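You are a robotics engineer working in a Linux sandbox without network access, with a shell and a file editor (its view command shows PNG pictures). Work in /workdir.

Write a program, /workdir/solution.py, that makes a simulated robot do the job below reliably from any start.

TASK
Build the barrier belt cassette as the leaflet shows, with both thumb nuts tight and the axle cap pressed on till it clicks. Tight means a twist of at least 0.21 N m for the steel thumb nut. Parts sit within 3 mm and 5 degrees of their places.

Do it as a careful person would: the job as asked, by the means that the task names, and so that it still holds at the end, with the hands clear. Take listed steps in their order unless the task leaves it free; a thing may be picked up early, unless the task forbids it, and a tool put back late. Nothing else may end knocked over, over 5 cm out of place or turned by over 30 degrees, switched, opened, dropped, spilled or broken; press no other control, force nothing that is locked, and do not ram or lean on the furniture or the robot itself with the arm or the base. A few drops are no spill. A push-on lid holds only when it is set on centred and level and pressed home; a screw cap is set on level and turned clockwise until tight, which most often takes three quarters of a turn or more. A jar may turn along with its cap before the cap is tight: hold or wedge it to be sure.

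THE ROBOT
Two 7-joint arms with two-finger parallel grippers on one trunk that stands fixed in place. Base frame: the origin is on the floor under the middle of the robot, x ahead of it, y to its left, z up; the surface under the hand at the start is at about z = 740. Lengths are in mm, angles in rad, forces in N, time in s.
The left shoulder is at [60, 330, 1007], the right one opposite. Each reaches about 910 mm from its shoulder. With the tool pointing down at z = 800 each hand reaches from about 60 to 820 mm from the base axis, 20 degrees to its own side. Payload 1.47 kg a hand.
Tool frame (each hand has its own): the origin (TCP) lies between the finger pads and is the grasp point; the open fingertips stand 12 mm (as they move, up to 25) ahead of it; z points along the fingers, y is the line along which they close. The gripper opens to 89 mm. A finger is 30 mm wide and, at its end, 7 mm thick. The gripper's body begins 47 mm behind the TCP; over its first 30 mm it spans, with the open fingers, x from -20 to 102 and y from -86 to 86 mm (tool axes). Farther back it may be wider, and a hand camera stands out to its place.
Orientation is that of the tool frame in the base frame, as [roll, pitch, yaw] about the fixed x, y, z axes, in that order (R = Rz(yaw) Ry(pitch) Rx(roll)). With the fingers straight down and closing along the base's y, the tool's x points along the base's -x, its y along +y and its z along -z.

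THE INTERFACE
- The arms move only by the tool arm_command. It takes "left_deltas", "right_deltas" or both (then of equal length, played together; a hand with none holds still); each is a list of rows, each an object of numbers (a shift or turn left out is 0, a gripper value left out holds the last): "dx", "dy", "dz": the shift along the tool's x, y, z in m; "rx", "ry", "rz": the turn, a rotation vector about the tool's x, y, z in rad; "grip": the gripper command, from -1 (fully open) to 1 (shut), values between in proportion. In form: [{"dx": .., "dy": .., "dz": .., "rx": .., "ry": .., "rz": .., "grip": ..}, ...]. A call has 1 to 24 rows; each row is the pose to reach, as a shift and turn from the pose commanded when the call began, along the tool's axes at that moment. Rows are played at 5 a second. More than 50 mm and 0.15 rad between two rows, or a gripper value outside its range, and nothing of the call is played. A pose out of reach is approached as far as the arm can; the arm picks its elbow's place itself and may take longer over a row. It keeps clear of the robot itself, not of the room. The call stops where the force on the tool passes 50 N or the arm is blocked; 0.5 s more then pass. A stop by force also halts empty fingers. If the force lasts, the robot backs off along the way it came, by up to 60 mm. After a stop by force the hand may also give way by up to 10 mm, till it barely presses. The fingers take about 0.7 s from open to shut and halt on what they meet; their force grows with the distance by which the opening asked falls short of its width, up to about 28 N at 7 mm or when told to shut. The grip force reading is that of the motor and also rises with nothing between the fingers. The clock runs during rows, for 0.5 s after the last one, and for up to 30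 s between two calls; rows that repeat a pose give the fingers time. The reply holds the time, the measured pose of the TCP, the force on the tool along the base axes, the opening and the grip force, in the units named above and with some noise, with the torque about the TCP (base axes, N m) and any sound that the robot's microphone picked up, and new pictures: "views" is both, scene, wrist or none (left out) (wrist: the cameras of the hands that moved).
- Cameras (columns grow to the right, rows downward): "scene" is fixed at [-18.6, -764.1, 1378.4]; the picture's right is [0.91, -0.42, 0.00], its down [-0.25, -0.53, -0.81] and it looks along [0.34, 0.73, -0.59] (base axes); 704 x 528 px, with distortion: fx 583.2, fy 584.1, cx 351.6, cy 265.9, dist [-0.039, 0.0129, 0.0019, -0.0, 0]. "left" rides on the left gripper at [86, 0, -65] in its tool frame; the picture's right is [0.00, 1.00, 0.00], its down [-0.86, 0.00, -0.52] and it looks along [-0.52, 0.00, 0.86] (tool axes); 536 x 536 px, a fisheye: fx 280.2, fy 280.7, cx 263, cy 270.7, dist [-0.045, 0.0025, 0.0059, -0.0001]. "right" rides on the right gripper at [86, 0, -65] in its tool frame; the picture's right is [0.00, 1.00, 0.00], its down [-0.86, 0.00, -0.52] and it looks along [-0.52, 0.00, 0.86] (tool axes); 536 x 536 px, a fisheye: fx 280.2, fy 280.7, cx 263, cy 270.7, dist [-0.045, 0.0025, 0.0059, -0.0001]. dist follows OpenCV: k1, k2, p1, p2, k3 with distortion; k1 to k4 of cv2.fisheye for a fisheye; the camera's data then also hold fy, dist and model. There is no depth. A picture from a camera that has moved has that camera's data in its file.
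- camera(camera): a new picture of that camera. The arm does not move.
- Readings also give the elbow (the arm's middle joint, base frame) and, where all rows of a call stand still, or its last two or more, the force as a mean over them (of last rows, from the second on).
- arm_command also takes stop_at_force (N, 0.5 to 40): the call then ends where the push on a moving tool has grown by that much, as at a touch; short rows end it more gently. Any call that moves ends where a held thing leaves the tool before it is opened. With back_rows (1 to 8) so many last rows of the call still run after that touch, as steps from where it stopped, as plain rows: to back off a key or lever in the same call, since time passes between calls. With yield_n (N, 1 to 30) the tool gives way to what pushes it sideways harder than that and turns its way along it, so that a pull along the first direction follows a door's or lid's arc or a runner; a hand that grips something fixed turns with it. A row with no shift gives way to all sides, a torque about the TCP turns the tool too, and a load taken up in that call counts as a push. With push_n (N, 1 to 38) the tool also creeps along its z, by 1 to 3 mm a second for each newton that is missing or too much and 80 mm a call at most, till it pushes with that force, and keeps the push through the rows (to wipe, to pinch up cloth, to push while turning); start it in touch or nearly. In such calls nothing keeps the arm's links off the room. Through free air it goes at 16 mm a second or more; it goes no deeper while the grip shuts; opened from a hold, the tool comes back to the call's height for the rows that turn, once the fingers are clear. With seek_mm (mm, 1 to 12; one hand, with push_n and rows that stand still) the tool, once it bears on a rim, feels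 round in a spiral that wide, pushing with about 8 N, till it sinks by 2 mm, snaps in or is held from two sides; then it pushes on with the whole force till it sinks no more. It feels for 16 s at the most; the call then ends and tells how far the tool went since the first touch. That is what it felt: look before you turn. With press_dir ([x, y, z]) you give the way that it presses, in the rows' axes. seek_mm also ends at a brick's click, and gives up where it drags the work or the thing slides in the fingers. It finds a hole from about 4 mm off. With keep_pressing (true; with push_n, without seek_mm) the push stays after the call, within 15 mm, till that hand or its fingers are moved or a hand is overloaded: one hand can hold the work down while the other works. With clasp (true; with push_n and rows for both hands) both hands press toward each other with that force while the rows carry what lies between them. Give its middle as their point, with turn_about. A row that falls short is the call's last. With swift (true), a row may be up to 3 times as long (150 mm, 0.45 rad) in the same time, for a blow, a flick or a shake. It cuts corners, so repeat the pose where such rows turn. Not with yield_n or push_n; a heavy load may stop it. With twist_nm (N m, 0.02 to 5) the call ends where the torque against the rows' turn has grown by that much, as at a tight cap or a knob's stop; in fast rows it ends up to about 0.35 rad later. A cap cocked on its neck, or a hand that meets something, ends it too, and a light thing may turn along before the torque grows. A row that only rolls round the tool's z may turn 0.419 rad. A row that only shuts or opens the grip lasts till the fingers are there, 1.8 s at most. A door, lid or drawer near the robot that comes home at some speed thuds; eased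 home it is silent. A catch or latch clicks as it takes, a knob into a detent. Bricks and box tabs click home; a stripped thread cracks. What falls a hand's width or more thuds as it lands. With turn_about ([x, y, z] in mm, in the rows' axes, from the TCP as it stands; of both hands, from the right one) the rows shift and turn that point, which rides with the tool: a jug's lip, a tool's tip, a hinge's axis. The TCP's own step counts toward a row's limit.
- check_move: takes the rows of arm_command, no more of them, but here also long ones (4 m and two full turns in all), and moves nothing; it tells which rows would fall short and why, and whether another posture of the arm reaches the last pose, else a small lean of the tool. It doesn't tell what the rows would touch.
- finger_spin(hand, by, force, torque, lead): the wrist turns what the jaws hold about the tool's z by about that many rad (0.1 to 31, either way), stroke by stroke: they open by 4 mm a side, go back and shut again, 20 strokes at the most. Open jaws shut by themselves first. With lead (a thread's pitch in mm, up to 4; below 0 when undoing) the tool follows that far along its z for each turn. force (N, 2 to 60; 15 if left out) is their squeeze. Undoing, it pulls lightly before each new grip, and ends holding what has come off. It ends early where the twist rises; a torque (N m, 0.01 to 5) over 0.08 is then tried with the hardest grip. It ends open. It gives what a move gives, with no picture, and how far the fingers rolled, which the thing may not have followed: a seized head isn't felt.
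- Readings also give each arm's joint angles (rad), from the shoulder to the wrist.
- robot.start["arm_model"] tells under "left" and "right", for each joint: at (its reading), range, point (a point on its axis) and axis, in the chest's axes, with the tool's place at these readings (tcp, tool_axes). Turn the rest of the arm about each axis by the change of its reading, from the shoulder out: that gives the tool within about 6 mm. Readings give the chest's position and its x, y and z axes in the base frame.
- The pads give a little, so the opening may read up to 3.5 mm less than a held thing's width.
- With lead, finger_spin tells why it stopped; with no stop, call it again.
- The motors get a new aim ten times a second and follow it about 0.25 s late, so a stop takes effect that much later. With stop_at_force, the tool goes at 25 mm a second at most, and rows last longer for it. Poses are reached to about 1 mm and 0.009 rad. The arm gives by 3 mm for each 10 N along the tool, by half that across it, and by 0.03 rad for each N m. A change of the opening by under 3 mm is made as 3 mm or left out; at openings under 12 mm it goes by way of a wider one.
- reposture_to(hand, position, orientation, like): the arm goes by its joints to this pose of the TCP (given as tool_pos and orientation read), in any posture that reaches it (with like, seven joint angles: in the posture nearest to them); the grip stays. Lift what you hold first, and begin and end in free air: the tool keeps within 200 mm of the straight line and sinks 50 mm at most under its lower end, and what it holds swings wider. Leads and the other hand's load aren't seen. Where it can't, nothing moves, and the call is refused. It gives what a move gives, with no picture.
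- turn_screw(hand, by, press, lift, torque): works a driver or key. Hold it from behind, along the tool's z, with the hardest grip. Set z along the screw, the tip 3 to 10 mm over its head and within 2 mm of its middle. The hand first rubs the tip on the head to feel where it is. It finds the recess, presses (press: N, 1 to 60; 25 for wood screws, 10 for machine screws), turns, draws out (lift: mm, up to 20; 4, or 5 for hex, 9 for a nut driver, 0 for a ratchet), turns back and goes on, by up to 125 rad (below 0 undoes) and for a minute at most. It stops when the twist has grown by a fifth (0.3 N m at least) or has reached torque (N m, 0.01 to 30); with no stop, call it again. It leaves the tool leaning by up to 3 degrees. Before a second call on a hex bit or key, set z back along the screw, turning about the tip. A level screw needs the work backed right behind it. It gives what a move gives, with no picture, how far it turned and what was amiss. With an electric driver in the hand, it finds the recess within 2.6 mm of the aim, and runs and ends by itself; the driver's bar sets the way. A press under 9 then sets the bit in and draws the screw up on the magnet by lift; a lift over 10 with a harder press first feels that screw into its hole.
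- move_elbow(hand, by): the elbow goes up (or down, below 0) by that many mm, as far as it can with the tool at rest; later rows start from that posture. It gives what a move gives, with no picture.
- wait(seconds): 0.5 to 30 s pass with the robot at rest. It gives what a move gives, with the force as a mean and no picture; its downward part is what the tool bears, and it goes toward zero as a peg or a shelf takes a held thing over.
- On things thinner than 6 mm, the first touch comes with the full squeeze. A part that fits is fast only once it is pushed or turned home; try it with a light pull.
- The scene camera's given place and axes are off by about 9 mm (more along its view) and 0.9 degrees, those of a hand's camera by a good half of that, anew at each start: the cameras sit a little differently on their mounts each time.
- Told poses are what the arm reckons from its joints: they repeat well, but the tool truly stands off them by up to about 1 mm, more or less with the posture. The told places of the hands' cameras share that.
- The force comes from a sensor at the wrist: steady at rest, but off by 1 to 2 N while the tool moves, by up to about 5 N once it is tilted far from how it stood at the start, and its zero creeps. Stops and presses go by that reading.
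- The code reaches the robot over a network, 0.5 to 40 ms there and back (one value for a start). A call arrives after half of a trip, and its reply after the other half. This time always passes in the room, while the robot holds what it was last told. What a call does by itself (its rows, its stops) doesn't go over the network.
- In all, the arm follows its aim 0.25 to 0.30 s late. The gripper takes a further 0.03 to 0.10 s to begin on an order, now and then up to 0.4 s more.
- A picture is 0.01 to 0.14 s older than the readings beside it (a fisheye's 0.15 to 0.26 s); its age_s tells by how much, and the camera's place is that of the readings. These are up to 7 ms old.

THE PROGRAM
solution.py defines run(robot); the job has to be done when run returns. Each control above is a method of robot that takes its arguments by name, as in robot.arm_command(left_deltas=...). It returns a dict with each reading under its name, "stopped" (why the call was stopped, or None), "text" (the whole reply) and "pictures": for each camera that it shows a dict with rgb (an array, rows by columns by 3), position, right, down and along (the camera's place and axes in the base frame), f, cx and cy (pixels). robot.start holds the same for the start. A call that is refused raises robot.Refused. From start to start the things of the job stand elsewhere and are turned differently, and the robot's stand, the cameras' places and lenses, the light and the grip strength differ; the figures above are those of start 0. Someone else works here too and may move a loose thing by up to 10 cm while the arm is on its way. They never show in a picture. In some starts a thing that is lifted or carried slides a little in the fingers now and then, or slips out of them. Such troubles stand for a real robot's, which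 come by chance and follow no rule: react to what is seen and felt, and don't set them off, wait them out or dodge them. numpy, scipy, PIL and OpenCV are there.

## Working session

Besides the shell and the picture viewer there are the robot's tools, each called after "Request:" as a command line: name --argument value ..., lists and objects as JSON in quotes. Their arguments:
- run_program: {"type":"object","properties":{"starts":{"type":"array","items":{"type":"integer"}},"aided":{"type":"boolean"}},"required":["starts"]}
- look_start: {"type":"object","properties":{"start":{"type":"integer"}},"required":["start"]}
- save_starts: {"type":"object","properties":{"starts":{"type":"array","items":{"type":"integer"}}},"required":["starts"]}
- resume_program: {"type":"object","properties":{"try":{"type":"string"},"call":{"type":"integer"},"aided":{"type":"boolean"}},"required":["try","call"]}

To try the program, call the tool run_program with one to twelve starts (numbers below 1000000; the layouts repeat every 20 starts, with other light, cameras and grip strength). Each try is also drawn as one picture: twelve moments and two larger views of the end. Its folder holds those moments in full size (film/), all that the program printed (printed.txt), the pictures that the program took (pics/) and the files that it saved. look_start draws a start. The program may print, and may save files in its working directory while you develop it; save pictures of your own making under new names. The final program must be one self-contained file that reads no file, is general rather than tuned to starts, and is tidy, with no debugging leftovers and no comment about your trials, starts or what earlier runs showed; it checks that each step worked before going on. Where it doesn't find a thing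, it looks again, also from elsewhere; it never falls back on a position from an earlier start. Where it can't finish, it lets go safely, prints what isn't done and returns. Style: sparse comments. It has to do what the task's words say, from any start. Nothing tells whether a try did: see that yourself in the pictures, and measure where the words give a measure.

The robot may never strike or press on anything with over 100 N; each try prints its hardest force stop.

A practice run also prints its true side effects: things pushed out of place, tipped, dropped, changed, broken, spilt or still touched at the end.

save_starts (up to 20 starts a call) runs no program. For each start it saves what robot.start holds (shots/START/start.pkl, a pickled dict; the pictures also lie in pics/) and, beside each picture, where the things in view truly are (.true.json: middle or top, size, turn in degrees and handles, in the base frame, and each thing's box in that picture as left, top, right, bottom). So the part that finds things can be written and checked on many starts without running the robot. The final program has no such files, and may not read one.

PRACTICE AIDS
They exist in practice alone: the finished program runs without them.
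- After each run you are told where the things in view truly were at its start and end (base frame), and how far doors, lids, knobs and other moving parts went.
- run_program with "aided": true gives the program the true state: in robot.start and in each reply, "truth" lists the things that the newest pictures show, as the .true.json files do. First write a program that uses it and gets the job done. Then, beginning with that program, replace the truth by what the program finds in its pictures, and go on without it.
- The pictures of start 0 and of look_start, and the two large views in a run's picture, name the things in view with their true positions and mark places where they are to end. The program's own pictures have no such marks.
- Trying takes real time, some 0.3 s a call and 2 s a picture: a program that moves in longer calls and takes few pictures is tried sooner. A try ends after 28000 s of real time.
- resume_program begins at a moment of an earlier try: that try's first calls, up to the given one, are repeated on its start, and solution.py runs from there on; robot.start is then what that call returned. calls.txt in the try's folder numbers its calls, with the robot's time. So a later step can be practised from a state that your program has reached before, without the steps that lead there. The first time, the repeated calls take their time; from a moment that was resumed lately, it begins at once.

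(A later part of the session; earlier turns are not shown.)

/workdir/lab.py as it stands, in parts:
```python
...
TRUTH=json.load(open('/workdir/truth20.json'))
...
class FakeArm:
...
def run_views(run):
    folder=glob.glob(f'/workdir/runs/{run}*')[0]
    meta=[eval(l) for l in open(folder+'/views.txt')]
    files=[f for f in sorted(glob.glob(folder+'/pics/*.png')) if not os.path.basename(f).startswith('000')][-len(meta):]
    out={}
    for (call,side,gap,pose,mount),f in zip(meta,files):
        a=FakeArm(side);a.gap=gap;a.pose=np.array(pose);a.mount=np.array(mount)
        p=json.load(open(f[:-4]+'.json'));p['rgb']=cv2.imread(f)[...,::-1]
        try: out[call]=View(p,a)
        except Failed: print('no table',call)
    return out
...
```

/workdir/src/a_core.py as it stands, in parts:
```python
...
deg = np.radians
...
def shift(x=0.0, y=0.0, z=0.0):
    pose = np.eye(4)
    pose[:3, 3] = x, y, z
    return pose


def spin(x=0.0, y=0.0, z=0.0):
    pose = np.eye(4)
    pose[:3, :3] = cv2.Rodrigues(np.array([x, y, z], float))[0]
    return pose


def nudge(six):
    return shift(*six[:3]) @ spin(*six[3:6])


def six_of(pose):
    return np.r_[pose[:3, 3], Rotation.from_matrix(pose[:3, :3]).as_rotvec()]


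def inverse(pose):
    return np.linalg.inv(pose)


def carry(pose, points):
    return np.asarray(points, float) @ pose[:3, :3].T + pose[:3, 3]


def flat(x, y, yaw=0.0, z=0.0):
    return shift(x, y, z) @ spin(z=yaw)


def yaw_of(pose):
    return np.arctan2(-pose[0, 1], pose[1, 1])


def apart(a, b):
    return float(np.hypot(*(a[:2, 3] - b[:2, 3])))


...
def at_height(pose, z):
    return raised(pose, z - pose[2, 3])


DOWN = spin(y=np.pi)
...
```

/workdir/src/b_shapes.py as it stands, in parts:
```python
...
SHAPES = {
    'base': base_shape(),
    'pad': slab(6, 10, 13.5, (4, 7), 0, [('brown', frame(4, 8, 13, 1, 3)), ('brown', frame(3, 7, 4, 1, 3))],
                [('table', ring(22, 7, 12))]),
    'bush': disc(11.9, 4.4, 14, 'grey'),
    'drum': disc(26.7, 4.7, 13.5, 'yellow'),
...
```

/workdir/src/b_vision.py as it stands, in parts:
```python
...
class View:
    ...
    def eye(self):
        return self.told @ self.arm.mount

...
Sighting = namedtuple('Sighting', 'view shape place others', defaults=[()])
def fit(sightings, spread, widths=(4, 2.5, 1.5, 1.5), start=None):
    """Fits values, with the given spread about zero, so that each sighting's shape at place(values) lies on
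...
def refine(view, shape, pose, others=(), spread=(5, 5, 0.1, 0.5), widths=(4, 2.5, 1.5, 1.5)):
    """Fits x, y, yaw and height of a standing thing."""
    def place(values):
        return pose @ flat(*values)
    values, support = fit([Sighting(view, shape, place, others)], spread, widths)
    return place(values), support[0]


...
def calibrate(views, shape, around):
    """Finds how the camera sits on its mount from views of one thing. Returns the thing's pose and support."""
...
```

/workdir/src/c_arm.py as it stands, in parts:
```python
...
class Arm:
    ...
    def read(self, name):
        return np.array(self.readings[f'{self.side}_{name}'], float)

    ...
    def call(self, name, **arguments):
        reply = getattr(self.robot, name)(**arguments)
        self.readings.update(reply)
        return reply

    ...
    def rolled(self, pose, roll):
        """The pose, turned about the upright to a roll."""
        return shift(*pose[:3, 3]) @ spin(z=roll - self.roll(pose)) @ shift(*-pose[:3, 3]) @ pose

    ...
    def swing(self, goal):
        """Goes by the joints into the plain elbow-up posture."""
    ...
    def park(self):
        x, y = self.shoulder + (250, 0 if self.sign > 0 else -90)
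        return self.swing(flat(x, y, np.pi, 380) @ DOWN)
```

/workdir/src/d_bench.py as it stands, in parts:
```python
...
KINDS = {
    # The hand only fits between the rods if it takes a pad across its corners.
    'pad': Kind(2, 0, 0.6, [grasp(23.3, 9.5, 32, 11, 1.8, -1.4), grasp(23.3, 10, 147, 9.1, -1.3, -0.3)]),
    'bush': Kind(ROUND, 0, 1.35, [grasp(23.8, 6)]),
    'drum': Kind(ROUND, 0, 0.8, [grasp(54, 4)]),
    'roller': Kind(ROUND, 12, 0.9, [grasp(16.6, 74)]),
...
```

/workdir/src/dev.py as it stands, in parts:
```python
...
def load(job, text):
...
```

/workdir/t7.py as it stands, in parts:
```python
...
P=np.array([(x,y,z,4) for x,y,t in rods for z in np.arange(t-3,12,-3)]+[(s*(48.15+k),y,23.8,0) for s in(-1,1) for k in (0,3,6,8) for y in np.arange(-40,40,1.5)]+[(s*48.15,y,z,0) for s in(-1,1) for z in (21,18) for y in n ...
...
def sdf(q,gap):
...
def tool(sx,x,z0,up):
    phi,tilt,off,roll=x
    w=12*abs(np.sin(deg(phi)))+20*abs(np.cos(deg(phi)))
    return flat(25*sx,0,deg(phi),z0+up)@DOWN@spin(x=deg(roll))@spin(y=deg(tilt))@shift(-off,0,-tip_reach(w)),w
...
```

View /workdir/v/c1.png

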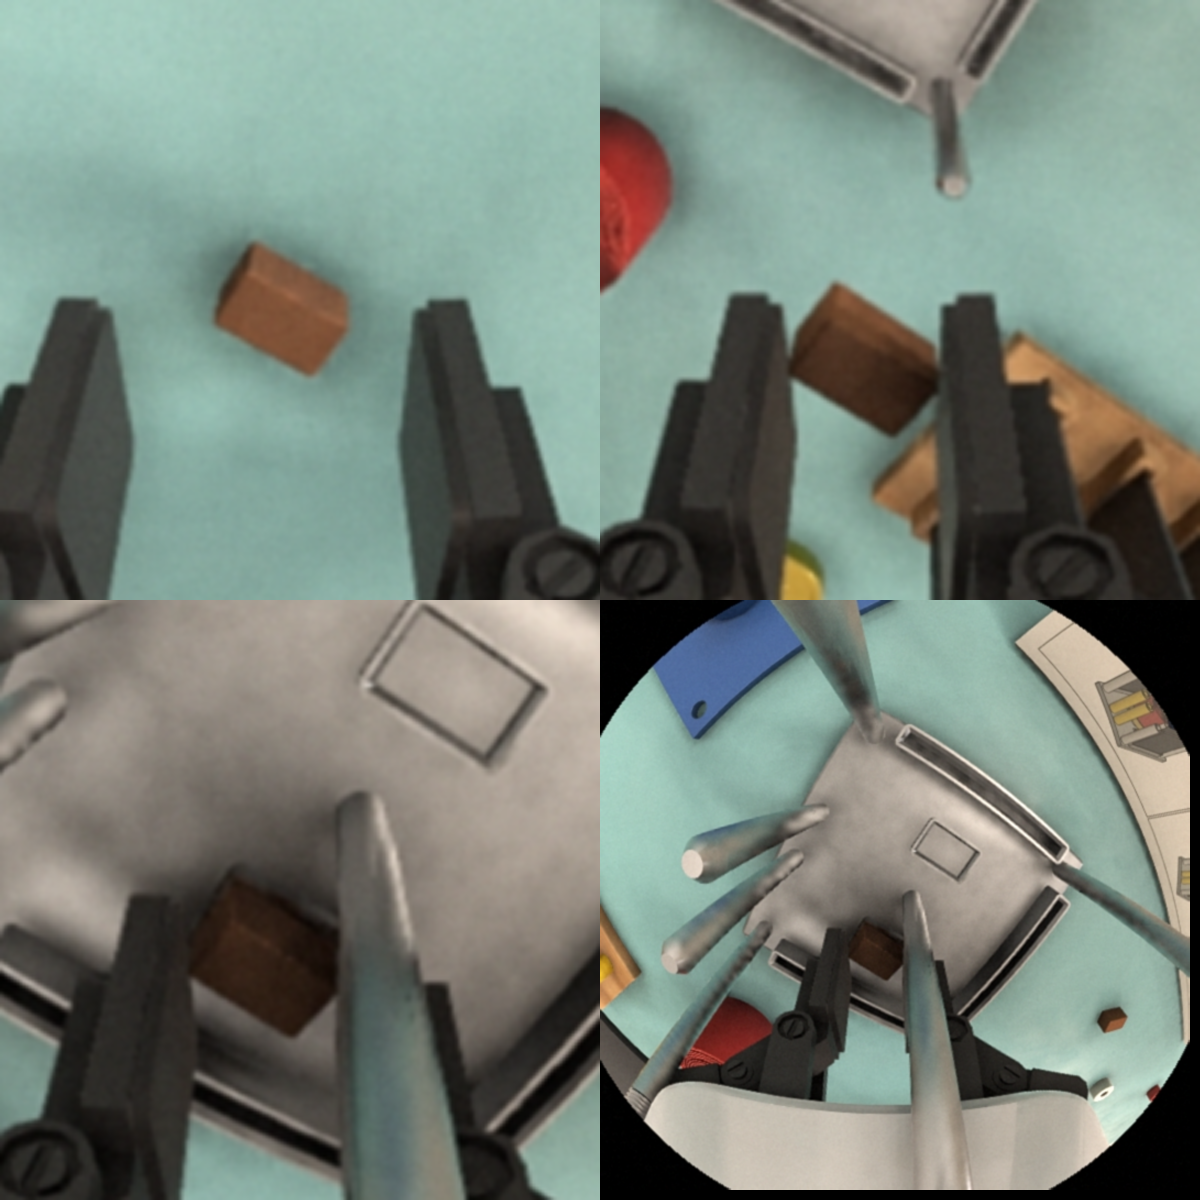

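```bash
cd /workdir; cat t7.py; python3 - <<'E'
import pickle,numpy as np
s=pickle.load(open('shots/0/start.pkl','rb'))
for j in s['arm_model']['right']['joints'] if 'joints' in s['arm_model']['right'] else s['arm_model']['right']: print(j)
E
head -c 1500 runs/014_start1/calls.txt; sed -n 66,72p runs/014_start10/trace.txt
```

```text
from lab import *
from scipy.optimize import differential_evolution
rods=[(0,0,138)]+[(x,y,126 if (x,y) in STUDS else 114) for x,y in CORNERS]+[(x,y,96) for x,y in PINS]
P=np.array([(x,y,z,4) for x,y,t in rods for z in np.arange(t-3,12,-3)]+[(s*(48.15+k),y,23.8,0) for s in(-1,1) for k in (0,3,6,8) for y in np.arange(-40,40,1.5)]+[(s*48.15,y,z,0) for s in(-1,1) for z in (21,18) for y in np.arange(-40,40,1.5)])
def rb(q,c,h,r):
    o=np.abs(q-c)-(np.array(h)-r);return np.linalg.norm(o.clip(0),axis=1)+o.max(1).clip(None,0)-r
def sdf(q,gap):
    tip=tip_reach(gap);half=gap/2;z=q[:,2]
    lo=np.interp(-z,[47,74,84,120],[-18,-23.6,-26,-31]);hi=np.interp(-z,[47,67,84,120],[28.4,29,31,33])
    o=np.c_[np.abs(q[:,0]-(lo+hi)/2)-(hi-lo)/2,np.abs(q[:,1])-50.4,z+47]+2
    D={'body':np.linalg.norm(o.clip(0),axis=1)+o.max(1).clip(None,0)-2,'box':rb(q,(-38,0,-101),(16,13.3,19),0)}
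    a=q.copy();a[:,1]=abs(a[:,1])
    D['fing']=rb(a,(0,half+3.5,tip-21),(15,3.5,21),0);D['back']=rb(a,(0,half+10,tip-24.5),(8,3,17.5),0)
    D['knuck']=rb(a,(0,half+11,tip-55),(14,8,15),2);D['link']=np.minimum(rb(a,(0,half+24,tip-53),(7,10,7),0),rb(a,(0,half+33,tip-78),(6.5,19,18),0))
    return D
def tool(sx,x,z0,up):
    phi,tilt,off,roll=x
    w=12*abs(np.sin(deg(phi)))+20*abs(np.cos(deg(phi)))
    return flat(25*sx,0,deg(phi),z0+up)@DOWN@spin(x=deg(roll))@spin(y=deg(tilt))@shift(-off,0,-tip_reach(w)),w
def per(sx,x,z0,up):
    T,w=tool(sx,x,z0,up);q=carry(inverse(T),P[:,:3])
    return {k:(d-P[:,3])*(2 if k in('fing','back') else 1) for k,d in sdf(q,w+1).items()}
def cost(x,*a): return -min(d.min() for d in per(a[0],x,*a[1:]).values())
if __name__=='__main__':
  for z0,up in ((13.3,9),(13.3,10)):
    for sx in (1,-1):
        for c in (31,149,211,329):
            r=differential_evolution(cost,[(c-16,c+16),(-18,18),(-10,10),(-5,5)],args=(sx,z0,up),maxiter=40,popsize=12,seed=1,tol=.001,polish=False)
            D=per(sx,r.x,z0,up)
            if r.fun<-0.3: print(z0,up,sx,r.x.round(1),round(-r.fun,1),{k:(float(d.min().round(1)),*P[d.argmin(),:2].astype(int).tolist()) for k,d in D.items() if d.min()<-r.fun+1})
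at
range
point
axis
slides
tcp
tool_axes
1 3.3 s reposture_to
2 6.8 s reposture_to
3 9.5 s reposture_to
4 10.2 s arm_command
5 10.2 s camera
6 11.8 s reposture_to
7 12.6 s arm_command
8 12.6 s camera
9 13.9 s reposture_to
10 14.6 s arm_command
11 14.6 s camera
12 16.9 s reposture_to
13 17.6 s arm_command
14 17.6 s camera
15 24.9 s arm_command
16 27.7 s arm_command
17 27.7 s camera
18 30.7 s arm_command
19 30.7 s camera
20 33.6 s arm_command
21 33.6 s camera
22 36.6 s arm_command
23 36.6 s camera
24 38.6 s arm_command
25 42.1 s reposture_to
26 45.0 s reposture_to
27 45.7 s arm_command
28 45.7 s camera
29 47.9 s reposture_to
30 48.6 s arm_command
31 48.7 s camera
32 50.7 s reposture_to
33 52.2 s arm_command
34 52.2 s camera
35 57.7 s arm_command
36 60.3 s arm_command
37 60.3 s camera
38 63.3 s arm_command
39 63.3 s camera
40 66.3 s arm_command
41 66.3 s camera
42 69.2 s arm_command
43 69.3 s camera
44 77.8 s arm_command
45 81.0 s reposture_to
46 82.6 s reposture_to
47 84.0 s arm_command
48 84.0 s camera
49 85.5 s arm_command
50 85.6 s camera
51 87.6 s arm_command
52 88.7 s arm_command
53 90.0 s arm_command
54 91.6 s arm_command
55 94.5 s arm_command
56 94.5 s camera
57 95.9 s arm_command
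58 101.2 s arm_command
59 102.4 s arm_command
60 103.3 s arm_command
61 105.1 s arm_command
62 106.0 s arm_command
63 107.9 s arm_command
64 108.8 s arm_command
65 110.4 s arm_command
66 111.3 s arm_command
67 112.9 s arm_command
68 113.8 s arm_command
69 115.7 s arm_command
70 116.6 s arm_command
71 118.5 s arm_command
72 119.4 s arm66 right arm_command t111.5 [391.3 -27.4 210.4] gap 28.8 F [-0.3 -0.1  0.3] T [-0.01 -0.04  0.  ] [ 0.49 -0.04  0.15  2.14  0.24  1.07 -1.61]
67 right reposture_to t113.6 [ 235.9 -290.1  209.7] gap 28.8 F [-0.3 -0.3  0.3] T [ 0.03 -0.03  0.01] [-0.08 -1.26  0.04  2.93  0.23  1.43 -1.2 ]
68 right arm_command t114.7 [ 235.9 -290.   209.7] gap 40.8 F [-0.3 -0.3  0.1] T [ 0.03 -0.04  0.01] [-0.08 -1.25  0.04  2.93  0.23  1.43 -1.2 ]
69 right camera t114.7 [ 235.9 -290.   209.7] gap 40.8 F [-0.3 -0.3  0.1] T [ 0.03 -0.04  0.01] [-0.08 -1.25  0.04  2.93  0.23  1.43 -1.2 ]
70 right arm_command t117.4 [ 237.3 -289.8   72.7] gap 40.8 F [-0.3 -0.3  0.1] T [ 0.04 -0.04  0.02] [ 0.77 -2.02 -1.46  3.16 -1.35  1.84 -0.29]
71 right camera t117.4 [ 237.3 -289.8   72.7] gap 40.8 F [-0.3 -0.3  0.1] T [ 0.04 -0.04  0.02] [ 0.77 -2.02 -1.46  3.16 -1.35  1.84 -0.29]
72 right arm_command t119.2 [ 237.2 -288.8  260.2] gap 40.8 F [-0.1 -0.4 -0.1] T [0.06 0.   0.01] [ 1.2  -1.6  -0.56  2.73 -0.54  1.76 -0.13]
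```

```bash
cd /workdir; cat > t11.py <<'E'
from t7 import *
s=pickle.load(open('shots/0/start.pkl','rb'))
m=s['arm_model']['right']
for k in m: print(k,np.round(np.array(m[k],float),3).tolist())
for sx,x,up in ((1,(32,11,-1.4,1.8),9.5),(-1,(147,9.1,-.3,-1.3),10)):
    print('pad',sx)
    for H in (13.3,18,24,30,36,42,48,54,60,70,90):
        T,w=tool(sx,x,H,up);row=[]
        for dx in np.arange(-6,6.1,1.5):
            q=carry(inverse(T@shift(x=dx)),P[:,:3]);row.append(min((d-P[:,3]).min() for d in sdf(q,w+1).values()))
        q=carry(inverse(T),P[:,:3]);D={k:d-P[:,3] for k,d in sdf(q,w+1).items()}
        print(H,np.array(row).round(1),{k:(float(d.min().round(1)),*P[d.argmin(),:2].astype(int).tolist()) for k,d in D.items() if d.min()<3})
E
python3 t11.py; sed -n 84,89p runs/014_start2/trace.txt
```

```text
at [0.362, 0.127, 0.321, 1.81, -0.041, 1.211, -2.449]
range [[-3.054, 3.054], [-2.025, 2.059], [-3.054, 3.054], [-0.052, 3.159], [-3.054, 3.054], [-1.658, 3.107], [-3.054, 3.054]]
point [[60.0, -330.0, 0.0], [60.0, -330.0, 0.0], [94.6, -316.9, 290.7], [134.9, -283.9, 284.4], [404.1, -63.6, 236.5], [404.1, -63.6, 236.5], [462.5, -14.7, 139.6]]
axis [[0.0, 0.0, 1.0], [-0.354, 0.935, 0.0], [0.118, 0.045, 0.992], [-0.629, 0.777, 0.04], [0.719, 0.6, -0.352], [-0.64, 0.768, 0.001], [0.0, 0.002, -1.0]]
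slides [0.0, 0.0, 0.0, 0.0, 0.0, 0.0, 0.0]
tcp [462.5, -14.5, -10.2]
tool_axes [[-1.0, -0.003, 0.0], [-0.003, 1.0, 0.002], [0.0, 0.002, -1.0]]
pad 1
13.3 [-3.2 -1.8 -0.9  0.3  1.2 -0.2 -1.7 -3.2 -4.5] {'body': (2.1, 0, 0), 'fing': (1.2, 48, -8)}
18 [-1.3  0.2  1.2  1.5  1.1 -0.3 -1.7 -3.  -4.5] {'body': (2.0, 0, 0), 'fing': (1.1, 0, 0)}
24 [ 1.   2.3  2.3  2.3  1.1 -0.3 -1.7 -3.  -4.5] {'body': (2.0, 0, 0), 'fing': (1.1, 0, 0)}
30 [ 2.3  2.3  2.3  2.3  1.1 -0.3 -1.7 -3.  -4.5] {'body': (2.0, 0, 0), 'fing': (1.1, 0, 0)}
36 [ 2.3  2.3  2.3  2.3  1.1 -0.3 -1.7 -3.  -4.5] {'body': (2.0, 0, 0), 'fing': (1.1, 0, 0)}
42 [ 4.4  4.4  4.1  2.6  1.1 -0.3 -1.7 -3.  -4.5] {'body': (2.0, 0, 0), 'fing': (1.1, 0, 0)}
48 [ 7.   5.5  4.1  2.6  1.1 -0.3 -1.7 -3.  -4.5] {'body': (2.0, 0, 0), 'fing': (1.1, 0, 0)}
54 [ 7.   5.5  4.1  2.6  1.1 -0.3 -1.7 -3.  -4.5] {'fing': (1.1, 0, 0)}
60 [ 7.   5.5  4.1  2.6  1.1 -0.3 -1.7 -3.  -4.5] {'fing': (1.1, 0, 0)}
70 [ 7.   5.5  4.1  2.6  1.3 -0.2 -1.7 -3.2 -4.7] {'fing': (1.3, 0, 0)}
90 [ 7.   5.5  4.1  2.6  1.1 -0.3 -1.7 -3.  -4.5] {'fing': (1.1, 0, 0)}
pad -1
13.3 [-4.7 -3.2 -1.7 -0.7  0.4 -1.1 -2.6 -4.1 -5.6] {'body': (0.4, 0, 0), 'fing': (0.6, -48, -8)}
18 [-2.9 -1.4  0.1  1.5  0.3 -1.2 -2.7 -4.1 -5.4] {'body': (0.3, 0, 0), 'fing': (1.9, 0, 0)}
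24 [-0.6  0.9  1.5  1.5  0.3 -1.2 -2.7 -4.1 -5.4] {'body': (0.3, 0, 0), 'fing': (1.9, 0, 0)}
30 [ 1.6  3.1  3.2  1.8  0.3 -1.2 -2.7 -4.1 -5.4] {'body': (0.3, 0, 0), 'fing': (1.9, 0, 0)}
36 [ 3.7  4.7  3.2  1.8  0.3 -1.2 -2.7 -4.1 -5.4] {'body': (0.3, 0, 0), 'fing': (1.9, 0, 0)}
42 [ 5.9  4.7  3.2  1.8  0.3 -1.2 -2.7 -4.1 -5.4] {'body': (0.3, 0, 0), 'fing': (1.9, 0, 0)}
48 [ 6.2  4.7  3.2  1.8  0.3 -1.2 -2.7 -4.1 -5. ] {'body': (0.3, 0, 0), 'fing': (1.9, 0, 0)}
54 [ 7.2  5.9  4.8  3.3  1.9  0.4 -1.  -2.3 -3.8] {'body': (2.7, 0, 0), 'fing': (1.9, 0, 0)}
60 [ 7.8  6.3  4.8  3.3  1.9  0.4 -1.  -2.3 -3.8] {'fing': (1.9, 0, 0)}
70 [ 7.8  6.3  4.9  3.4  2.   0.6 -0.9 -2.4 -3.9] {'fing': (2.0, 0, 0)}
90 [ 7.8  6.3  4.8  3.3  1.9  0.4 -1.  -2.3 -3.8] {'fing': (1.9, 0, 0)}
84 right arm_command t142.7 [348.5 -95.8 198.6] gap 23.0 F [-0.1 -0.5  0.4] T [ 0.1  -0.02  0.  ] [-0.86 -1.2   1.19  2.27  0.89  1.58  1.27]
85 right arm_command t143.9 [351.3 -80.7 199.1] gap 23.0 F [ 0.2 -0.2  0.6] T [ 0.06  0.03 -0.01] [-0.93 -1.23  1.22  2.19  0.92  1.65  1.52]
86 right camera t143.9 [351.3 -80.7 199.1] gap 23.0 F [ 0.2 -0.2  0.6] T [ 0.06  0.03 -0.01] [-0.93 -1.23  1.22  2.19  0.92  1.65  1.52]
87 right arm_command t145.3 [ 331.8 -135.7  178.7] gap 23.0 F [ 0.3 -0.2  0.4] T [ 0.05  0.04 -0.01] [-0.87 -1.27  1.18  2.38  0.92  1.62  1.48]
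88 right arm_command t150.2 [ 331.8 -134.8   79. ] gap 23.0 F [0.2 0.6 1.2] T [-0.03  0.04 -0.01] [-0.85 -1.25  1.45  2.5   1.12  1.39  1.49]
89 right camera t150.2 [ 331.8 -134.8   79. ] gap 23.0 F [0.2 0.6 1.2] T [-0.03  0.04 -0.01] [-0.85 -1.25  1.45  2.5   1.12  1.39  1.49]
```

```bash
cd /workdir; cp solution.py /tmp/sol_dev.py; cat src/a_core.py src/b_shapes.py src/b_vision.py src/c_arm.py > solution.py; cat >> solution.py <<'E'

def run(robot):
    np.set_printoptions(precision=2, suppress=True, linewidth=200)
    arm = Arm(robot, 'right', dict(robot.start))
    arm.swing(flat(470, -100, deg(200), 260) @ DOWN @ spin(y=0.17))
    P0 = arm.pose
    f = open('log.txt', 'w')
    def step(d, rows=2):
        row = dict(zip(('dx', 'dy', 'dz'), [v / 1000 for v in d]))
        r = arm.call('arm_command', right_deltas=[row] * rows)
        total[:] += d
        m = six_of(inverse(P0) @ arm.pose)
        print(total, (m - np.r_[total, 0, 0, 0]) * (1, 1, 1, 57, 57, 57), r['right_contact_force'], r['right_torque'], file=f)
    total = np.zeros(3)
    for d in [(0,0,0)]*3 + [(.3,0,0)]*5 + [(-.3,0,0)]*5 + [(0,.5,0)]*3 + [(0,-.5,0)]*3 + [(0,0,.7)]*4 + [(0,0,-3),(0,0,3),(0,0,-3),(0,0,3)] + [(0,0,0)]*2:
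        step(d)
    for d in [(20,0,0),(-20,0,0),(0,20,0),(0,-20,0),(0,0,20),(0,0,-20)]:
        step(d); step((0,0,0), 5)
    f.close()
E
```

```text
(no output)
```

Request:
run_program --starts '[1]'

```text
start 1: the program ran to its end; ended at 46 s after 42 calls; force stops 0; side effects: none; picture: runs/015_start1/film.png
truly, at the start (base frame, mm): cassette base middle [504.0, 40.0, 809.0], turned -166.0 degrees; nylon bush middle [239.0, -336.0, 747.0], turned 25.0 degrees; nylon bush middle [509.0, -246.0, 747.0], turned -115.0 degrees; spring drum middle [251.0, -124.0, 747.0], turned -134.0 degrees; red belt spool middle [356.0, 46.0, 765.0], turned 117.0 degrees; brake pad middle [308.0, -381.0, 747.0], turned -19.0 degrees; brake pad middle [549.0, -134.0, 747.0], turned -134.0 degrees; corner pillar middle [270.0, 281.0, 799.0], turned -104.0 degrees; corner pillar middle [256.0, 227.0, 799.0], turned -104.0 degrees; corner pillar middle [328.0, 266.0, 799.0], turned -104.0 degrees; corner pillar middle [315.0, 213.0, 799.0], turned -104.0 degrees; belt roller middle [243.0, 174.0, 796.0], turned -104.0 degrees; belt roller middle [301.0, 159.0, 796.0], turned -104.0 degrees; wall panel middle [378.0, -137.0, 798.0], turned 7.0 degrees; wall panel middle [385.0, -187.0, 798.0], turned 7.0 degrees; wall panel middle [391.0, -237.0, 798.0], turned 7.0 degrees
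truly, at the end (base frame, mm): cassette base middle [504.0, 40.0, 809.0], turned -166.0 degrees; nylon bush middle [239.0, -336.0, 747.0], turned 25.0 degrees; nylon bush middle [509.0, -246.0, 747.0], turned -115.0 degrees; spring drum middle [251.0, -124.0, 747.0], turned -134.0 degrees; red belt spool middle [356.0, 46.0, 765.0], turned 117.0 degrees; brake pad middle [308.0, -381.0, 747.0], turned -19.0 degrees; brake pad middle [549.0, -134.0, 747.0], turned -134.0 degrees; corner pillar middle [270.0, 281.0, 799.0], turned -104.0 degrees; corner pillar middle [256.0, 227.0, 799.0], turned -104.0 degrees; corner pillar middle [328.0, 266.0, 799.0], turned -104.0 degrees; corner pillar middle [315.0, 213.0, 799.0], turned -104.0 degrees; belt roller middle [243.0, 174.0, 796.0], turned -104.0 degrees; belt roller middle [301.0, 159.0, 796.0], turned -104.0 degrees; wall panel middle [378.0, -137.0, 798.0], turned 7.0 degrees; wall panel middle [385.0, -187.0, 798.0], turned 7.0 degrees; wall panel middle [391.0, -237.0, 798.0], turned 7.0 degrees
```

```bash
cd /workdir; cat runs/015*/log.txt
```

```text
[0. 0. 0.] [-0.11 -0.03  0.08  0.02 -0.   -0.11] [0.1, 0.1, -0.5] [-0.01, 0.0, 0.0]
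[0. 0. 0.] [-0.09 -0.03 -0.02  0.02 -0.   -0.11] [0.1, 0.0, -0.5] [0.02, 0.01, 0.0]
[0. 0. 0.] [-0.09 -0.03 -0.02  0.02 -0.   -0.11] [0.0, -0.1, -0.6] [0.02, 0.0, 0.0]
[0.3 0.  0. ] [-0.39 -0.03 -0.02  0.02 -0.   -0.11] [0.1, 0.0, -0.5] [0.01, 0.0, 0.01]
[0.6 0.  0. ] [-0.71 -0.03  0.08  0.02 -0.   -0.11] [0.0, -0.1, -0.6] [0.02, -0.01, 0.0]
[0.9 0.  0. ] [-0.99 -0.03 -0.02  0.02 -0.   -0.11] [0.0, -0.1, -0.5] [0.02, -0.01, 0.0]
[1.2 0.  0. ] [ 0.16  0.07  0.13  0.02 -0.   -0.11] [0.1, 0.2, -0.6] [-0.02, 0.0, -0.01]
[1.5 0.  0. ] [-0.22  0.03  0.02  0.02 -0.   -0.11] [0.1, 0.1, -0.5] [-0.01, -0.01, 0.0]
[1.2 0.  0. ] [ 0.08  0.03  0.02  0.02 -0.   -0.11] [0.1, 0.1, -0.7] [-0.01, 0.0, 0.0]
[0.9 0.  0. ] [ 0.38  0.03  0.02  0.02 -0.   -0.11] [0.1, 0.1, -0.6] [-0.01, 0.01, 0.0]
[0.6 0.  0. ] [-0.75 -0.07 -0.23  0.02 -0.   -0.11] [0.1, 0.1, -0.5] [-0.01, -0.01, -0.01]
[0.3 0.  0. ] [-0.45 -0.07 -0.23  0.02 -0.   -0.11] [0.2, 0.2, -0.5] [-0.02, 0.02, 0.0]
[-0.  0.  0.] [-0.15 -0.07 -0.23  0.02 -0.   -0.11] [0.2, 0.3, -0.5] [-0.03, 0.02, 0.0]
[-0.   0.5  0. ] [-0.15 -0.57 -0.23  0.02 -0.   -0.11] [0.2, 0.2, -0.6] [-0.04, 0.01, -0.01]
[-0.  1.  0.] [-0.36  0.35 -0.17  0.02 -0.   -0.11] [0.0, 0.1, -0.5] [-0.01, -0.01, -0.01]
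[-0.   1.5  0. ] [-0.31 -0.34 -0.06  0.02 -0.   -0.11] [0.1, 0.2, -0.5] [-0.02, 0.01, 0.0]
[-0.  1.  0.] [-0.29  0.16 -0.16  0.02 -0.   -0.11] [0.1, 0.2, -0.5] [-0.02, 0.02, 0.0]
[-0.   0.5  0. ] [-0.29  0.66 -0.16  0.02 -0.   -0.11] [0.2, 0.2, -0.5] [-0.03, 0.02, -0.01]
[-0.  0.  0.] [-0.05 -0.44 -0.01  0.02 -0.   -0.11] [0.1, 0.1, -0.5] [-0.01, 0.0, 0.0]
[-0.   0.   0.7] [-0.08 -0.35 -0.71  0.02 -0.   -0.11] [0.1, 0.2, -0.5] [-0.02, 0.0, -0.01]
[-0.   0.   1.4] [-0.34 -0.06 -0.54  0.02 -0.   -0.11] [0.2, 0.0, -0.5] [0.01, 0.03, 0.0]
[-0.   0.   2.1] [-0.47 -0.25 -0.05  0.02 -0.   -0.11] [0.1, 0.0, -0.6] [0.01, 0.0, 0.0]
[-0.   0.   2.8] [-0.36 -0.22 -0.83  0.02 -0.   -0.11] [0.1, -0.1, -0.7] [0.02, 0.0, 0.01]
[-0.   0.  -0.2] [-0.36 -0.08 -0.67  0.02 -0.   -0.11] [0.2, 0.1, -0.6] [-0.01, 0.01, 0.0]
[-0.   0.   2.8] [-0.87 -0.26 -0.31  0.02 -0.   -0.11] [0.2, 0.1, -0.5] [-0.02, 0.02, 0.0]
[-0.   0.  -0.2] [-0.33 -0.17 -0.67  0.02  0.11 -0.11] [0.3, 0.0, -0.4] [0.0, 0.04, 0.0]
[-0.   0.   2.8] [-1.   -0.16  0.28  0.02 -0.   -0.11] [0.0, -0.1, -0.4] [0.02, -0.01, 0.0]
[-0.   0.   2.8] [-0.81 -0.22 -0.1   0.02 -0.   -0.11] [-0.1, -0.1, -0.3] [0.03, -0.01, 0.0]
[-0.   0.   2.8] [-0.83 -0.22  0.    0.02 -0.   -0.11] [0.0, -0.1, -0.4] [0.02, -0.01, 0.01]
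[20.   0.   2.8] [-0.75 -0.1  -0.33  0.02 -0.   -0.11] [0.0, 0.0, -0.6] [0.0, -0.02, 0.01]
[20.   0.   2.8] [-0.98 -0.08 -0.27  0.02 -0.   -0.11] [0.1, 0.1, -0.6] [0.0, -0.01, 0.01]
[0.  0.  2.8] [-0.47 -0.34 -0.55  0.02  0.11 -0.11] [0.3, 0.1, -0.5] [0.0, 0.03, 0.0]
[0.  0.  2.8] [-0.34 -0.18 -0.42 -0.04 -0.   -0.11] [0.2, 0.2, -0.6] [-0.01, 0.02, 0.0]
[ 0.  20.   2.8] [-0.35 -0.09 -0.6  -0.04 -0.   -0.11] [0.2, 0.3, -0.5] [-0.05, 0.02, 0.0]
[ 0.  20.   2.8] [-0.29 -0.28 -0.59 -0.04 -0.   -0.11] [0.2, 0.3, -0.5] [-0.04, 0.02, 0.0]
[0.  0.  2.8] [-0.26 -0.15 -0.31 -0.04 -0.   -0.11] [0.1, 0.0, -0.8] [0.01, -0.01, 0.01]
[0.  0.  2.8] [-0.33  0.04 -0.32 -0.04 -0.   -0.11] [0.0, 0.0, -0.9] [0.01, -0.02, 0.01]
[ 0.   0.  22.8] [-0.28  0.48 -0.53 -0.04 -0.   -0.11] [0.1, 0.1, -0.8] [-0.01, -0.01, 0.0]
[ 0.   0.  22.8] [-0.32  0.36 -0.64 -0.04 -0.   -0.11] [0.1, 0.1, -0.8] [-0.01, 0.0, 0.0]
[0.  0.  2.8] [-0.47 -0.53 -0.14  0.02  0.11 -0.11] [0.2, 0.1, -0.8] [0.01, 0.01, 0.0]
[0.  0.  2.8] [-0.41 -0.49  0.07  0.02  0.06 -0.11] [0.2, 0.0, -0.7] [0.0, 0.01, 0.0]
```

```bash
cd /workdir; cat > t12.py <<'E'
from lab import *
for run,side,sv,ar,hv,base,hold in (('014_start1','right',(5,8,11,14),(17,19,21,23),56,flat(503.6,40.1,deg(-166.6)),0),('014_start2','right',(5,8,11,14),(17,19,21,23),56,flat(343,-159.9,deg(-63)),0),
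   ('014_start4','right',(5,8,11,14),(17,19,21,23),56,flat(355.5,40.5,deg(-87.7)),0),('014_start4','left',(28,31,34),(37,39,41,43),80,flat(355.5,40.5,deg(-87.7)),1),('014_start10','right',(5,8,11,14),(17,19,21,23),56,flat(388.5,0,deg(-89.1)),0)):
    V=run_views(run+'/');arm=FakeArm(side)
    for v in V.values(): v.arm=arm
    sh=SHAPES['base']
    pose,sup=calibrate([V[c] for c in ar],sh,base)
    def heldy():
        v=V[hv];h=inverse(KINDS['pad'].holds[hold].tool)
        val,s=fit([Sighting(v,SHAPES['pad'],lambda x:v.hand@nudge(x)@h)],(2,2,.6,.003,.01,.03));return val*(1,1,1,57,57,57),s
    print(run,side,pose[:2,3],np.degrees(yaw_of(pose)).round(2),*heldy())
    for c in sv+ar+(hv,):
        p,s=refine(V[c],sh,pose,spread=(3,3,.03,.6));print('   ',c,V[c].eye[:3,3].round(),(p[:3,3]-pose[:3,3]),np.degrees(yaw_of(p)-yaw_of(pose)).round(2),round(s,2))
    vs=[V[c] for c in ar]+[V[c] for c in sv if apart(V[c].eye,pose)<330]
    def placer(eye): return lambda values: eye @ inverse(nudge(values)) @ inverse(eye) @ pose @ flat(*values[6:])
    values,support=fit([Sighting(v,sh,placer(v.eye)) for v in vs],(3,3,3,.01,.01,.01,3,3,.05),(3,2,1.5,1.5))
    arm.mount=arm.mount@nudge(values);pose=pose@flat(*values[6:])
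    print('  ->',len(vs),pose[:2,3],np.degrees(yaw_of(pose)).round(2),*heldy())
    for c in sv+ar+(hv,):
        p,s=refine(V[c],sh,pose,spread=(3,3,.03,.6));print('   ',c,(p[:3,3]-pose[:3,3]),np.degrees(yaw_of(p)-yaw_of(pose)).round(2),round(s,2))
E
python3 t12.py
```

```text
Traceback (most recent call last):
  File "/workdir/t12.py", line 4, in <module>
    V=run_views(run+'/');arm=FakeArm(side)
  File "/workdir/lab.py", line 36, in run_views
    meta=[eval(l) for l in open(folder+'/views.txt')]
                           ~~~~^^^^^^^^^^^^^^^^^^^^^
NotADirectoryError: [Errno 20] Not a directory: '/workdir/runs/014_start1/log.txt/views.txt'
```

```bash
cd /workdir; sed -i "s|folder=glob.glob(f'/workdir/runs/{run}\*')\[0\]|folder=sorted(glob.glob(f'/workdir/runs/{run}*'))[0]|" lab.py; sed -i "s|run+'/'|run|" t12.py; python3 t12.py
```

```text
014_start1 right [503.61  40.09] -166.62 [-0.03 -0.8   0.45 -0.   -0.23  0.8 ] [0.62]
    5 [ 376. -466.  379.] [ 2.48 -4.2  -0.37] -0.06 0.65
    8 [ 556. -397.  378.] [ 2.72 -2.58 -0.1 ] 0.03 0.67
    11 [ 556. -146.  379.] [ 1.62 -0.94  0.13] 0.05 0.67
    14 [ 376. -147.  379.] [ 0.73 -1.39 -0.16] -0.02 0.84
    17 [497.  44. 269.] [-0.39  0.14 -0.01] -0.13 0.8
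    19 [519.  49. 304.] [ 0.24 -0.67  0.17] -0.15 0.84
    21 [528.  30. 269.] [-0.06  0.14 -0.16] 0.06 0.82
    23 [511.  17. 303.] [ 0.26  0.11 -0.26] -0.05 0.68
    56 [501.  25. 284.] [-0.21 -1.2  -0.36] -0.07 0.77
  -> 6 [503.55  40.03] -166.27 [-0.09 -0.35  0.46 -0.   -0.22  0.74] [0.65]
    5 [-0.23 -1.73 -0.14] -0.07 0.66
    8 [ 0.1  -1.46  0.06] 0.17 0.68
    11 [ 0.58 -0.72  0.2 ] 0.1 0.68
    14 [-0.17 -0.1   0.07] -0.02 0.83
    17 [-0.36  0.19  0.12] -0.11 0.81
    19 [ 0.29 -0.75  0.33] -0.16 0.82
    21 [-0.03  0.11 -0.  ] 0.04 0.8
    23 [ 0.27  0.14 -0.11] -0.06 0.69
    56 [-0.1  -1.24 -0.17] -0.09 0.77
014_start2 right [ 342.95 -159.91] -63.03 [-0.55  0.61  0.31 -0.02 -0.14  1.11] [0.6]
    5 [ 380. -473.  382.] [-0.77 -2.65 -0.18] 0.52 0.64
    8 [ 560. -403.  383.] [-2.22 -1.42 -0.22] -0.04 0.54
    11 [ 560. -153.  382.] [ 0.41 -1.72 -0.33] -0.06 0.81
    14 [ 380. -153.  382.] [ 0.29 -0.28  0.05] -0.09 0.78
    17 [ 321. -150.  273.] [-0.04 -0.02 -0.2 ] 0.01 0.85
    19 [ 349. -139.  308.] [ 0.2  -0.14  0.12] -0.08 0.75
    21 [ 365. -164.  273.] [-0.01  0.21  0.15] 0.08 0.61
    23 [ 341. -184.  308.] [-0.12 -0.03 -0.02] -0.08 0.77
    56 [ 355. -155.  287.] [ 0.52  0.26 -0.21] -0.09 0.74
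  -> 8 [ 342.96 -159.94] -63.48 [-0.62 -0.01  0.42 -0.01 -0.2   1.32] [0.63]
    5 [ 1.02 -1.7  -0.26] 0.45 0.6
    8 [ 1.29 -1.67 -0.12] -0.09 0.67
    11 [ 0.03 -0.09 -0.31] -0.04 0.81
    14 [-0.04 -0.01  0.03] -0.07 0.77
    17 [-0.04 -0.03 -0.18] 0.03 0.86
    19 [ 0.2  -0.14  0.07] -0.05 0.74
    21 [-0.05  0.25  0.09] 0.09 0.6
    23 [-0.14 -0.02 -0.06] -0.07 0.78
    56 [ 0.44  0.21 -0.21] -0.08 0.74
014_start4 right [355.52  40.5 ] -87.71 [-0.87  0.81  0.66  0.01 -0.21 -0.33] [0.71]
    5 [ 383. -467.  375.] [-3.48 -4.15 -0.14] 0.36 0.62
    8 [ 563. -397.  375.] [-2.33 -5.35 -0.15] 0.52 0.74
    11 [ 563. -148.  375.] [-1.24 -2.83 -0.31] 0.28 0.69
    14 [ 383. -147.  375.] [-0.83 -1.24 -0.2 ] 0.25 0.65
    17 [335.  34. 265.] [0.09 0.13 0.24] -0.07 0.86
    19 [349.  51. 300.] [-0.59 -0.01  0.13] 0.07 0.83
    21 [370.  40. 265.] [ 0.1  -0.06 -0.17] -0.0 0.8
    23 [362.  19. 299.] [ 0.09 -0.06 -0.05] 0.08 0.8
    56 [368.  35. 280.] [-0.09  0.06 -0.11] -0.08 0.82
  -> 6 [355.58  40.46] -88.28 [-0.96 -0.08  0.66  0.01 -0.16  0.05] [0.74]
    5 [ 0.8  -2.04  0.02] 0.23 0.63
    8 [ 1.09 -1.54  0.08] 0.33 0.73
    11 [-0.04 -0.15 -0.28] 0.24 0.66
    14 [ 0.56 -0.41 -0.  ] 0.21 0.65
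    17 [0.12 0.16 0.42] -0.08 0.85
    19 [-0.54 -0.06  0.23] 0.08 0.84
    21 [ 0.12 -0.06 -0.08] -0.01 0.8
    23 [0.01 0.01 0.12] 0.06 0.79
    56 [-0.25  0.05 -0.02] -0.09 0.82
014_start4 left [354.84  39.92] -87.66 [ 0.36  1.29  0.65 -0.02  0.12 -0.67] [0.6]
    28 [380. 302. 365.] [3.03 0.58 0.32] 0.19 0.73
    31 [560. 302. 365.] [ 1.93 -2.77 -0.09] 0.22 0.73
    34 [470. 101. 365.] [-0.1  -2.12 -0.39] 0.09 0.83
    37 [333.  35. 290.] [ 0.14 -0.2   0.13] 0.13 0.86
    39 [356.  19. 255.] [-0.15  0.14  0.01] -0.05 0.82
    41 [377.  37. 290.] [ 0.1  -0.1  -0.02] -0.04 0.83
    43 [361.  61. 255.] [ 0.02  0.09 -0.2 ] -0.02 0.84
    80 [367.  38. 270.] [-0.35  0.78 -0.15] 0.02 0.87
  -> 6 [354.81  39.89] -88.42 [ 0.24  0.31  0.72 -0.02  0.12 -0.08] [0.61]
    28 [-0.02  1.21  0.2 ] 0.18 0.76
    31 [0.11 1.27 0.01] -0.02 0.77
    34 [-0.47 -0.36 -0.44] 0.07 0.82
    37 [ 0.11 -0.13  0.2 ] 0.13 0.87
    39 [-0.14  0.16  0.08] -0.07 0.83
    41 [ 0.19 -0.13 -0.05] -0.04 0.82
    43 [ 0.06  0.14 -0.19] -0.03 0.83
    80 [-0.19  0.86 -0.1 ] -0.01 0.87
014_start10 right [388.48   0.04] -89.08 [-0.37 -0.25  0.8  -0.01 -0.34  0.81] [0.51]
    5 [ 377. -464.  371.] [-0.27 -3.62  0.13] 0.62 0.6
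    8 [ 557. -394.  371.] [ 0.7  -3.64 -0.14] 0.28 0.65
    11 [ 557. -145.  371.] [ 0.07 -0.95  0.01] 0.09 0.79
    14 [ 377. -144.  371.] [ 0.55 -1.68  0.5 ] 0.21 0.68
    17 [380.  -0. 262.] [-0.    0.01  0.14] -0.09 0.87
    19 [396.   5. 296.] [-0.05 -0.1  -0.32] 0.02 0.84
    21 [407. -10. 262.] [-0.02  0.09  0.1 ] 0.04 0.84
    23 [392. -23. 296.] [ 0.01 -0.08 -0.15] 0.05 0.77
    56 [406.  -5. 275.] [ 0.08 -0.06  0.08] -0.04 0.8
  -> 6 [388.52   0.01] -89.21 [-0.43 -0.43  0.85 -0.   -0.36  0.64] [0.53]
    5 [ 0.59 -2.55  0.26] 0.47 0.57
    8 [ 1.1  -2.34 -0.11] 0.35 0.65
    11 [ 0.12 -0.25  0.19] 0.08 0.77
    14 [ 0.64 -1.34  0.49] 0.18 0.66
    17 [-0.01  0.05  0.21] -0.09 0.87
    19 [-0.05 -0.14 -0.31] 0.02 0.84
    21 [-0.04  0.11  0.14] 0.04 0.84
    23 [-0.06  0.01 -0.03] 0.04 0.76
    56 [ 0.04 -0.07  0.12] -0.05 0.81
```

```bash
cd /workdir; cat > kin.py <<'E'
from lab import *
from scipy.optimize import least_squares
M=pickle.load(open('shots/0/start.pkl','rb'))['arm_model']
def fk(q,side='right',pts=False):
    m=M[side];T=np.eye(4);P=[]
    for a,a0,p,ax in zip(q,m['at'],m['point'],m['axis']):
        P.append(carry(T,p)+(0,0,267));ax=np.array(ax)/np.linalg.norm(ax)
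        T=T@shift(*p)@spin(*(ax*(a-a0)))@shift(*-np.array(p))
    t=shift(*m['tcp']);t[:3,:3]=np.array(m['tool_axes']).T
    T=shift(z=267)@T@t
    return (T,np.array(P)) if pts else T
def ik(T,q0,side='right',w=1e-3):
    r=np.array(M[side]['range'])
    s=least_squares(lambda q:np.r_[six_of(inverse(T)@fk(q,side))*(1,1,1,200,200,200),w*(q-q0)],np.clip(q0,r[:,0]+.02,r[:,1]-.02),bounds=(r[:,0]+.01,r[:,1]-.01))
    return s.x,np.linalg.norm(s.fun[:6])
if __name__=='__main__':
    T,P=fk([0.77,-2.02,-1.46,3.16,-1.35,1.84,-0.29],pts=True);print(T[:3,3],P,np.linalg.norm(P[4]-P[0]))
    for s in range(20):
        o=[]
        for t in TRUTH[str(s)]:
            d=[np.hypot(t['centre'][0]-60,t['centre'][1]-y) for y in (-330,330)]
            if min(d)<235: o.append((t['name'].split()[-1],t['centre'][:2],int(min(d))))
        print(s,o)
    for d in (160,180,200,220,240):
        for z in (25,55,100):
            q,e=ik(flat(60+d,-330,np.pi,z)@DOWN,np.array([0,-1,0,2.9,0,1.3,0.]));print(d,z,q,round(e,1))
E
python3 kin.py
```

```text
[ 238.57 -288.28   73.11] [[  60.   -330.    267.  ]
 [  60.   -330.    267.  ]
 [-129.51 -513.77  139.76]
 [ -95.02 -552.96  145.03]
 [ 174.17 -390.47  301.34]
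 [ 174.17 -390.47  301.34]
 [ 230.55 -317.15  219.88]] 133.67950097408908
0 [('pillar', [293.0, 305.0], 234), ('pillar', [272.0, 254.0], 225), ('roller', [252.0, 203.0], 230)]
1 [('bush', [239.0, -336.0], 179), ('pillar', [270.0, 281.0], 215), ('pillar', [256.0, 227.0], 221)]
2 [('drum', [271.0, -351.0], 212)]
3 []
4 [('pillar', [260.0, 267.0], 209), ('pillar', [261.0, 212.0], 233)]
5 []
6 [('pillar', [261.0, 240.0], 220)]
7 []
8 []
9 []
10 [('pad', [236.0, -286.0], 181), ('pillar', [249.0, 249.0], 205)]
11 []
12 []
13 []
14 []
15 []
16 [('bush', [247.0, -323.0], 187), ('pad', [259.0, -425.0], 220)]
17 []
18 []
19 []
160 25 [ 0.79 -1.82 -1.61  3.15 -1.57  1.85  0.8 ] 11.3
160 55 [ 0.83 -2.01 -1.43  3.15 -1.41  2.03  0.85] 5.8
160 100 [ 0.67 -1.58 -0.9   3.15 -0.9   1.57  0.67] 0.0
180 25 [ 0.77 -1.31 -1.43  3.15 -1.43  1.31  0.78] 0.0
180 55 [ 0.71 -1.32 -1.18  3.15 -1.18  1.32  0.72] 0.0
180 100 [ 0.34 -1.12 -0.49  3.15 -0.49  1.12  0.34] 0.0
200 25 [ 0.46 -0.55 -0.79  3.15 -0.79  0.55  0.47] 0.0
200 55 [ 0.37 -0.75 -0.61  3.15 -0.62  0.75  0.38] 0.0
200 100 [ 0.05 -0.9  -0.07  3.11 -0.07  0.93  0.05] 0.0
220 25 [ 0.09 -0.38 -0.15  3.12 -0.14  0.39  0.09] 0.0
220 55 [ 0.03 -0.56 -0.05  3.11 -0.05  0.59  0.03] 0.0
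220 100 [-0.   -0.76 -0.    3.06 -0.    0.85 -0.  ] 0.0
240 25 [ 0.11 -0.29 -0.16  3.06 -0.12  0.37  0.08] 0.0
240 55 [-0.   -0.45 -0.    3.04 -0.    0.55 -0.  ] 0.0
240 100 [-0.   -0.64 -0.    3.   -0.    0.79 -0.  ] 0.0
```

```bash
cd /workdir; cat src/a_core.py src/b_shapes.py src/b_vision.py src/c_arm.py > solution.py; cat >> solution.py <<'E'

def run(robot):
    np.set_printoptions(precision=2, suppress=True, linewidth=200)
    rd = dict(robot.start)
    R, L = Arm(robot, 'right', rd), Arm(robot, 'left', rd)
    f = open('log.txt', 'w')
    def chk(arm, poses):
        rows = [dict(zip(('dx', 'dy', 'dz', 'rx', 'ry', 'rz'), map(float, six_of(inverse(arm.aim) @ p) / (1000, 1000, 1000, 1, 1, 1)))) for p in poses]
        r = robot.check_move(**{f'{arm.side}_deltas': rows})
        return r['text'][:330].replace('\n', ' ') + ' ' + str([k for k in r if not k.startswith(('left_', 'right_'))])[:0]
    R.park(); L.park()
    for far, near, spots in ((L, R, [(239, -336, 25), (236, -286, 35)]), (R, L, [(249, 249, 100), (239, 336, 25)])):
        for px, py in ((310, 420), (230, 560)):
            print('park', near.swing(flat(px, py * near.sign, np.pi, 380) @ DOWN), file=f)
            for x, y, z in spots:
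                for roll in (90, 180):
                    g = far.rolled(flat(x, y, 0, z) @ DOWN, deg(roll))
                    ok = far.swing(at_height(g, 230))
                    print(far.side, x, y, roll, ok, chk(far, [g]), file=f)
            far.park()
    for arm, x, y in ((R, 239, -336), (L, 239, 336)):
        for roll, tilt in ((90, 0), (180, 0), (180, 12), (180, -12)):
            g = arm.rolled(flat(x, y, 0, 25) @ DOWN, deg(roll)) @ spin(y=deg(tilt))
            ok = arm.swing(at_height(g, 210))
            print(arm.side, x, y, roll, tilt, ok, arm.read('joint angles'), chk(arm, [g]), file=f)
        arm.park()
    f.close()
E
```

```text
(no output)
```

Request:
run_program --starts '[1]'

```text
start 1: the program ran to its end; ended at 80 s after 63 calls; force stops 0; side effects: none; picture: runs/016_start1/film.png
truly, at the start (base frame, mm): cassette base middle [504.0, 40.0, 809.0], turned -166.0 degrees; nylon bush middle [239.0, -336.0, 747.0], turned 25.0 degrees; nylon bush middle [509.0, -246.0, 747.0], turned -115.0 degrees; spring drum middle [251.0, -124.0, 747.0], turned -134.0 degrees; red belt spool middle [356.0, 46.0, 765.0], turned 117.0 degrees; brake pad middle [308.0, -381.0, 747.0], turned -19.0 degrees; brake pad middle [549.0, -134.0, 747.0], turned -134.0 degrees; corner pillar middle [270.0, 281.0, 799.0], turned -104.0 degrees; corner pillar middle [256.0, 227.0, 799.0], turned -104.0 degrees; corner pillar middle [328.0, 266.0, 799.0], turned -104.0 degrees; corner pillar middle [315.0, 213.0, 799.0], turned -104.0 degrees; belt roller middle [243.0, 174.0, 796.0], turned -104.0 degrees; belt roller middle [301.0, 159.0, 796.0], turned -104.0 degrees; wall panel middle [378.0, -137.0, 798.0], turned 7.0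 degrees; wall panel middle [385.0, -187.0, 798.0], turned 7.0 degrees; wall panel middle [391.0, -237.0, 798.0], turned 7.0 degrees
truly, at the end (base frame, mm): cassette base middle [504.0, 40.0, 809.0], turned -166.0 degrees; nylon bush middle [239.0, -336.0, 747.0], turned 25.0 degrees; nylon bush middle [509.0, -246.0, 747.0], turned -115.0 degrees; spring drum middle [251.0, -124.0, 747.0], turned -134.0 degrees; red belt spool middle [356.0, 46.0, 765.0], turned 117.0 degrees; brake pad middle [308.0, -381.0, 747.0], turned -19.0 degrees; brake pad middle [549.0, -134.0, 747.0], turned -134.0 degrees; corner pillar middle [270.0, 281.0, 799.0], turned -104.0 degrees; corner pillar middle [256.0, 227.0, 799.0], turned -104.0 degrees; corner pillar middle [328.0, 266.0, 799.0], turned -104.0 degrees; corner pillar middle [315.0, 213.0, 799.0], turned -104.0 degrees; belt roller middle [243.0, 174.0, 796.0], turned -104.0 degrees; belt roller middle [301.0, 159.0, 796.0], turned -104.0 degrees; wall panel middle [378.0, -137.0, 798.0], turned 7.0 degrees; wall panel middle [385.0, -187.0, 798.0], turned 7.0 degrees; wall panel middle [391.0, -237.0, 798.0], turned 7.0 degrees
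```

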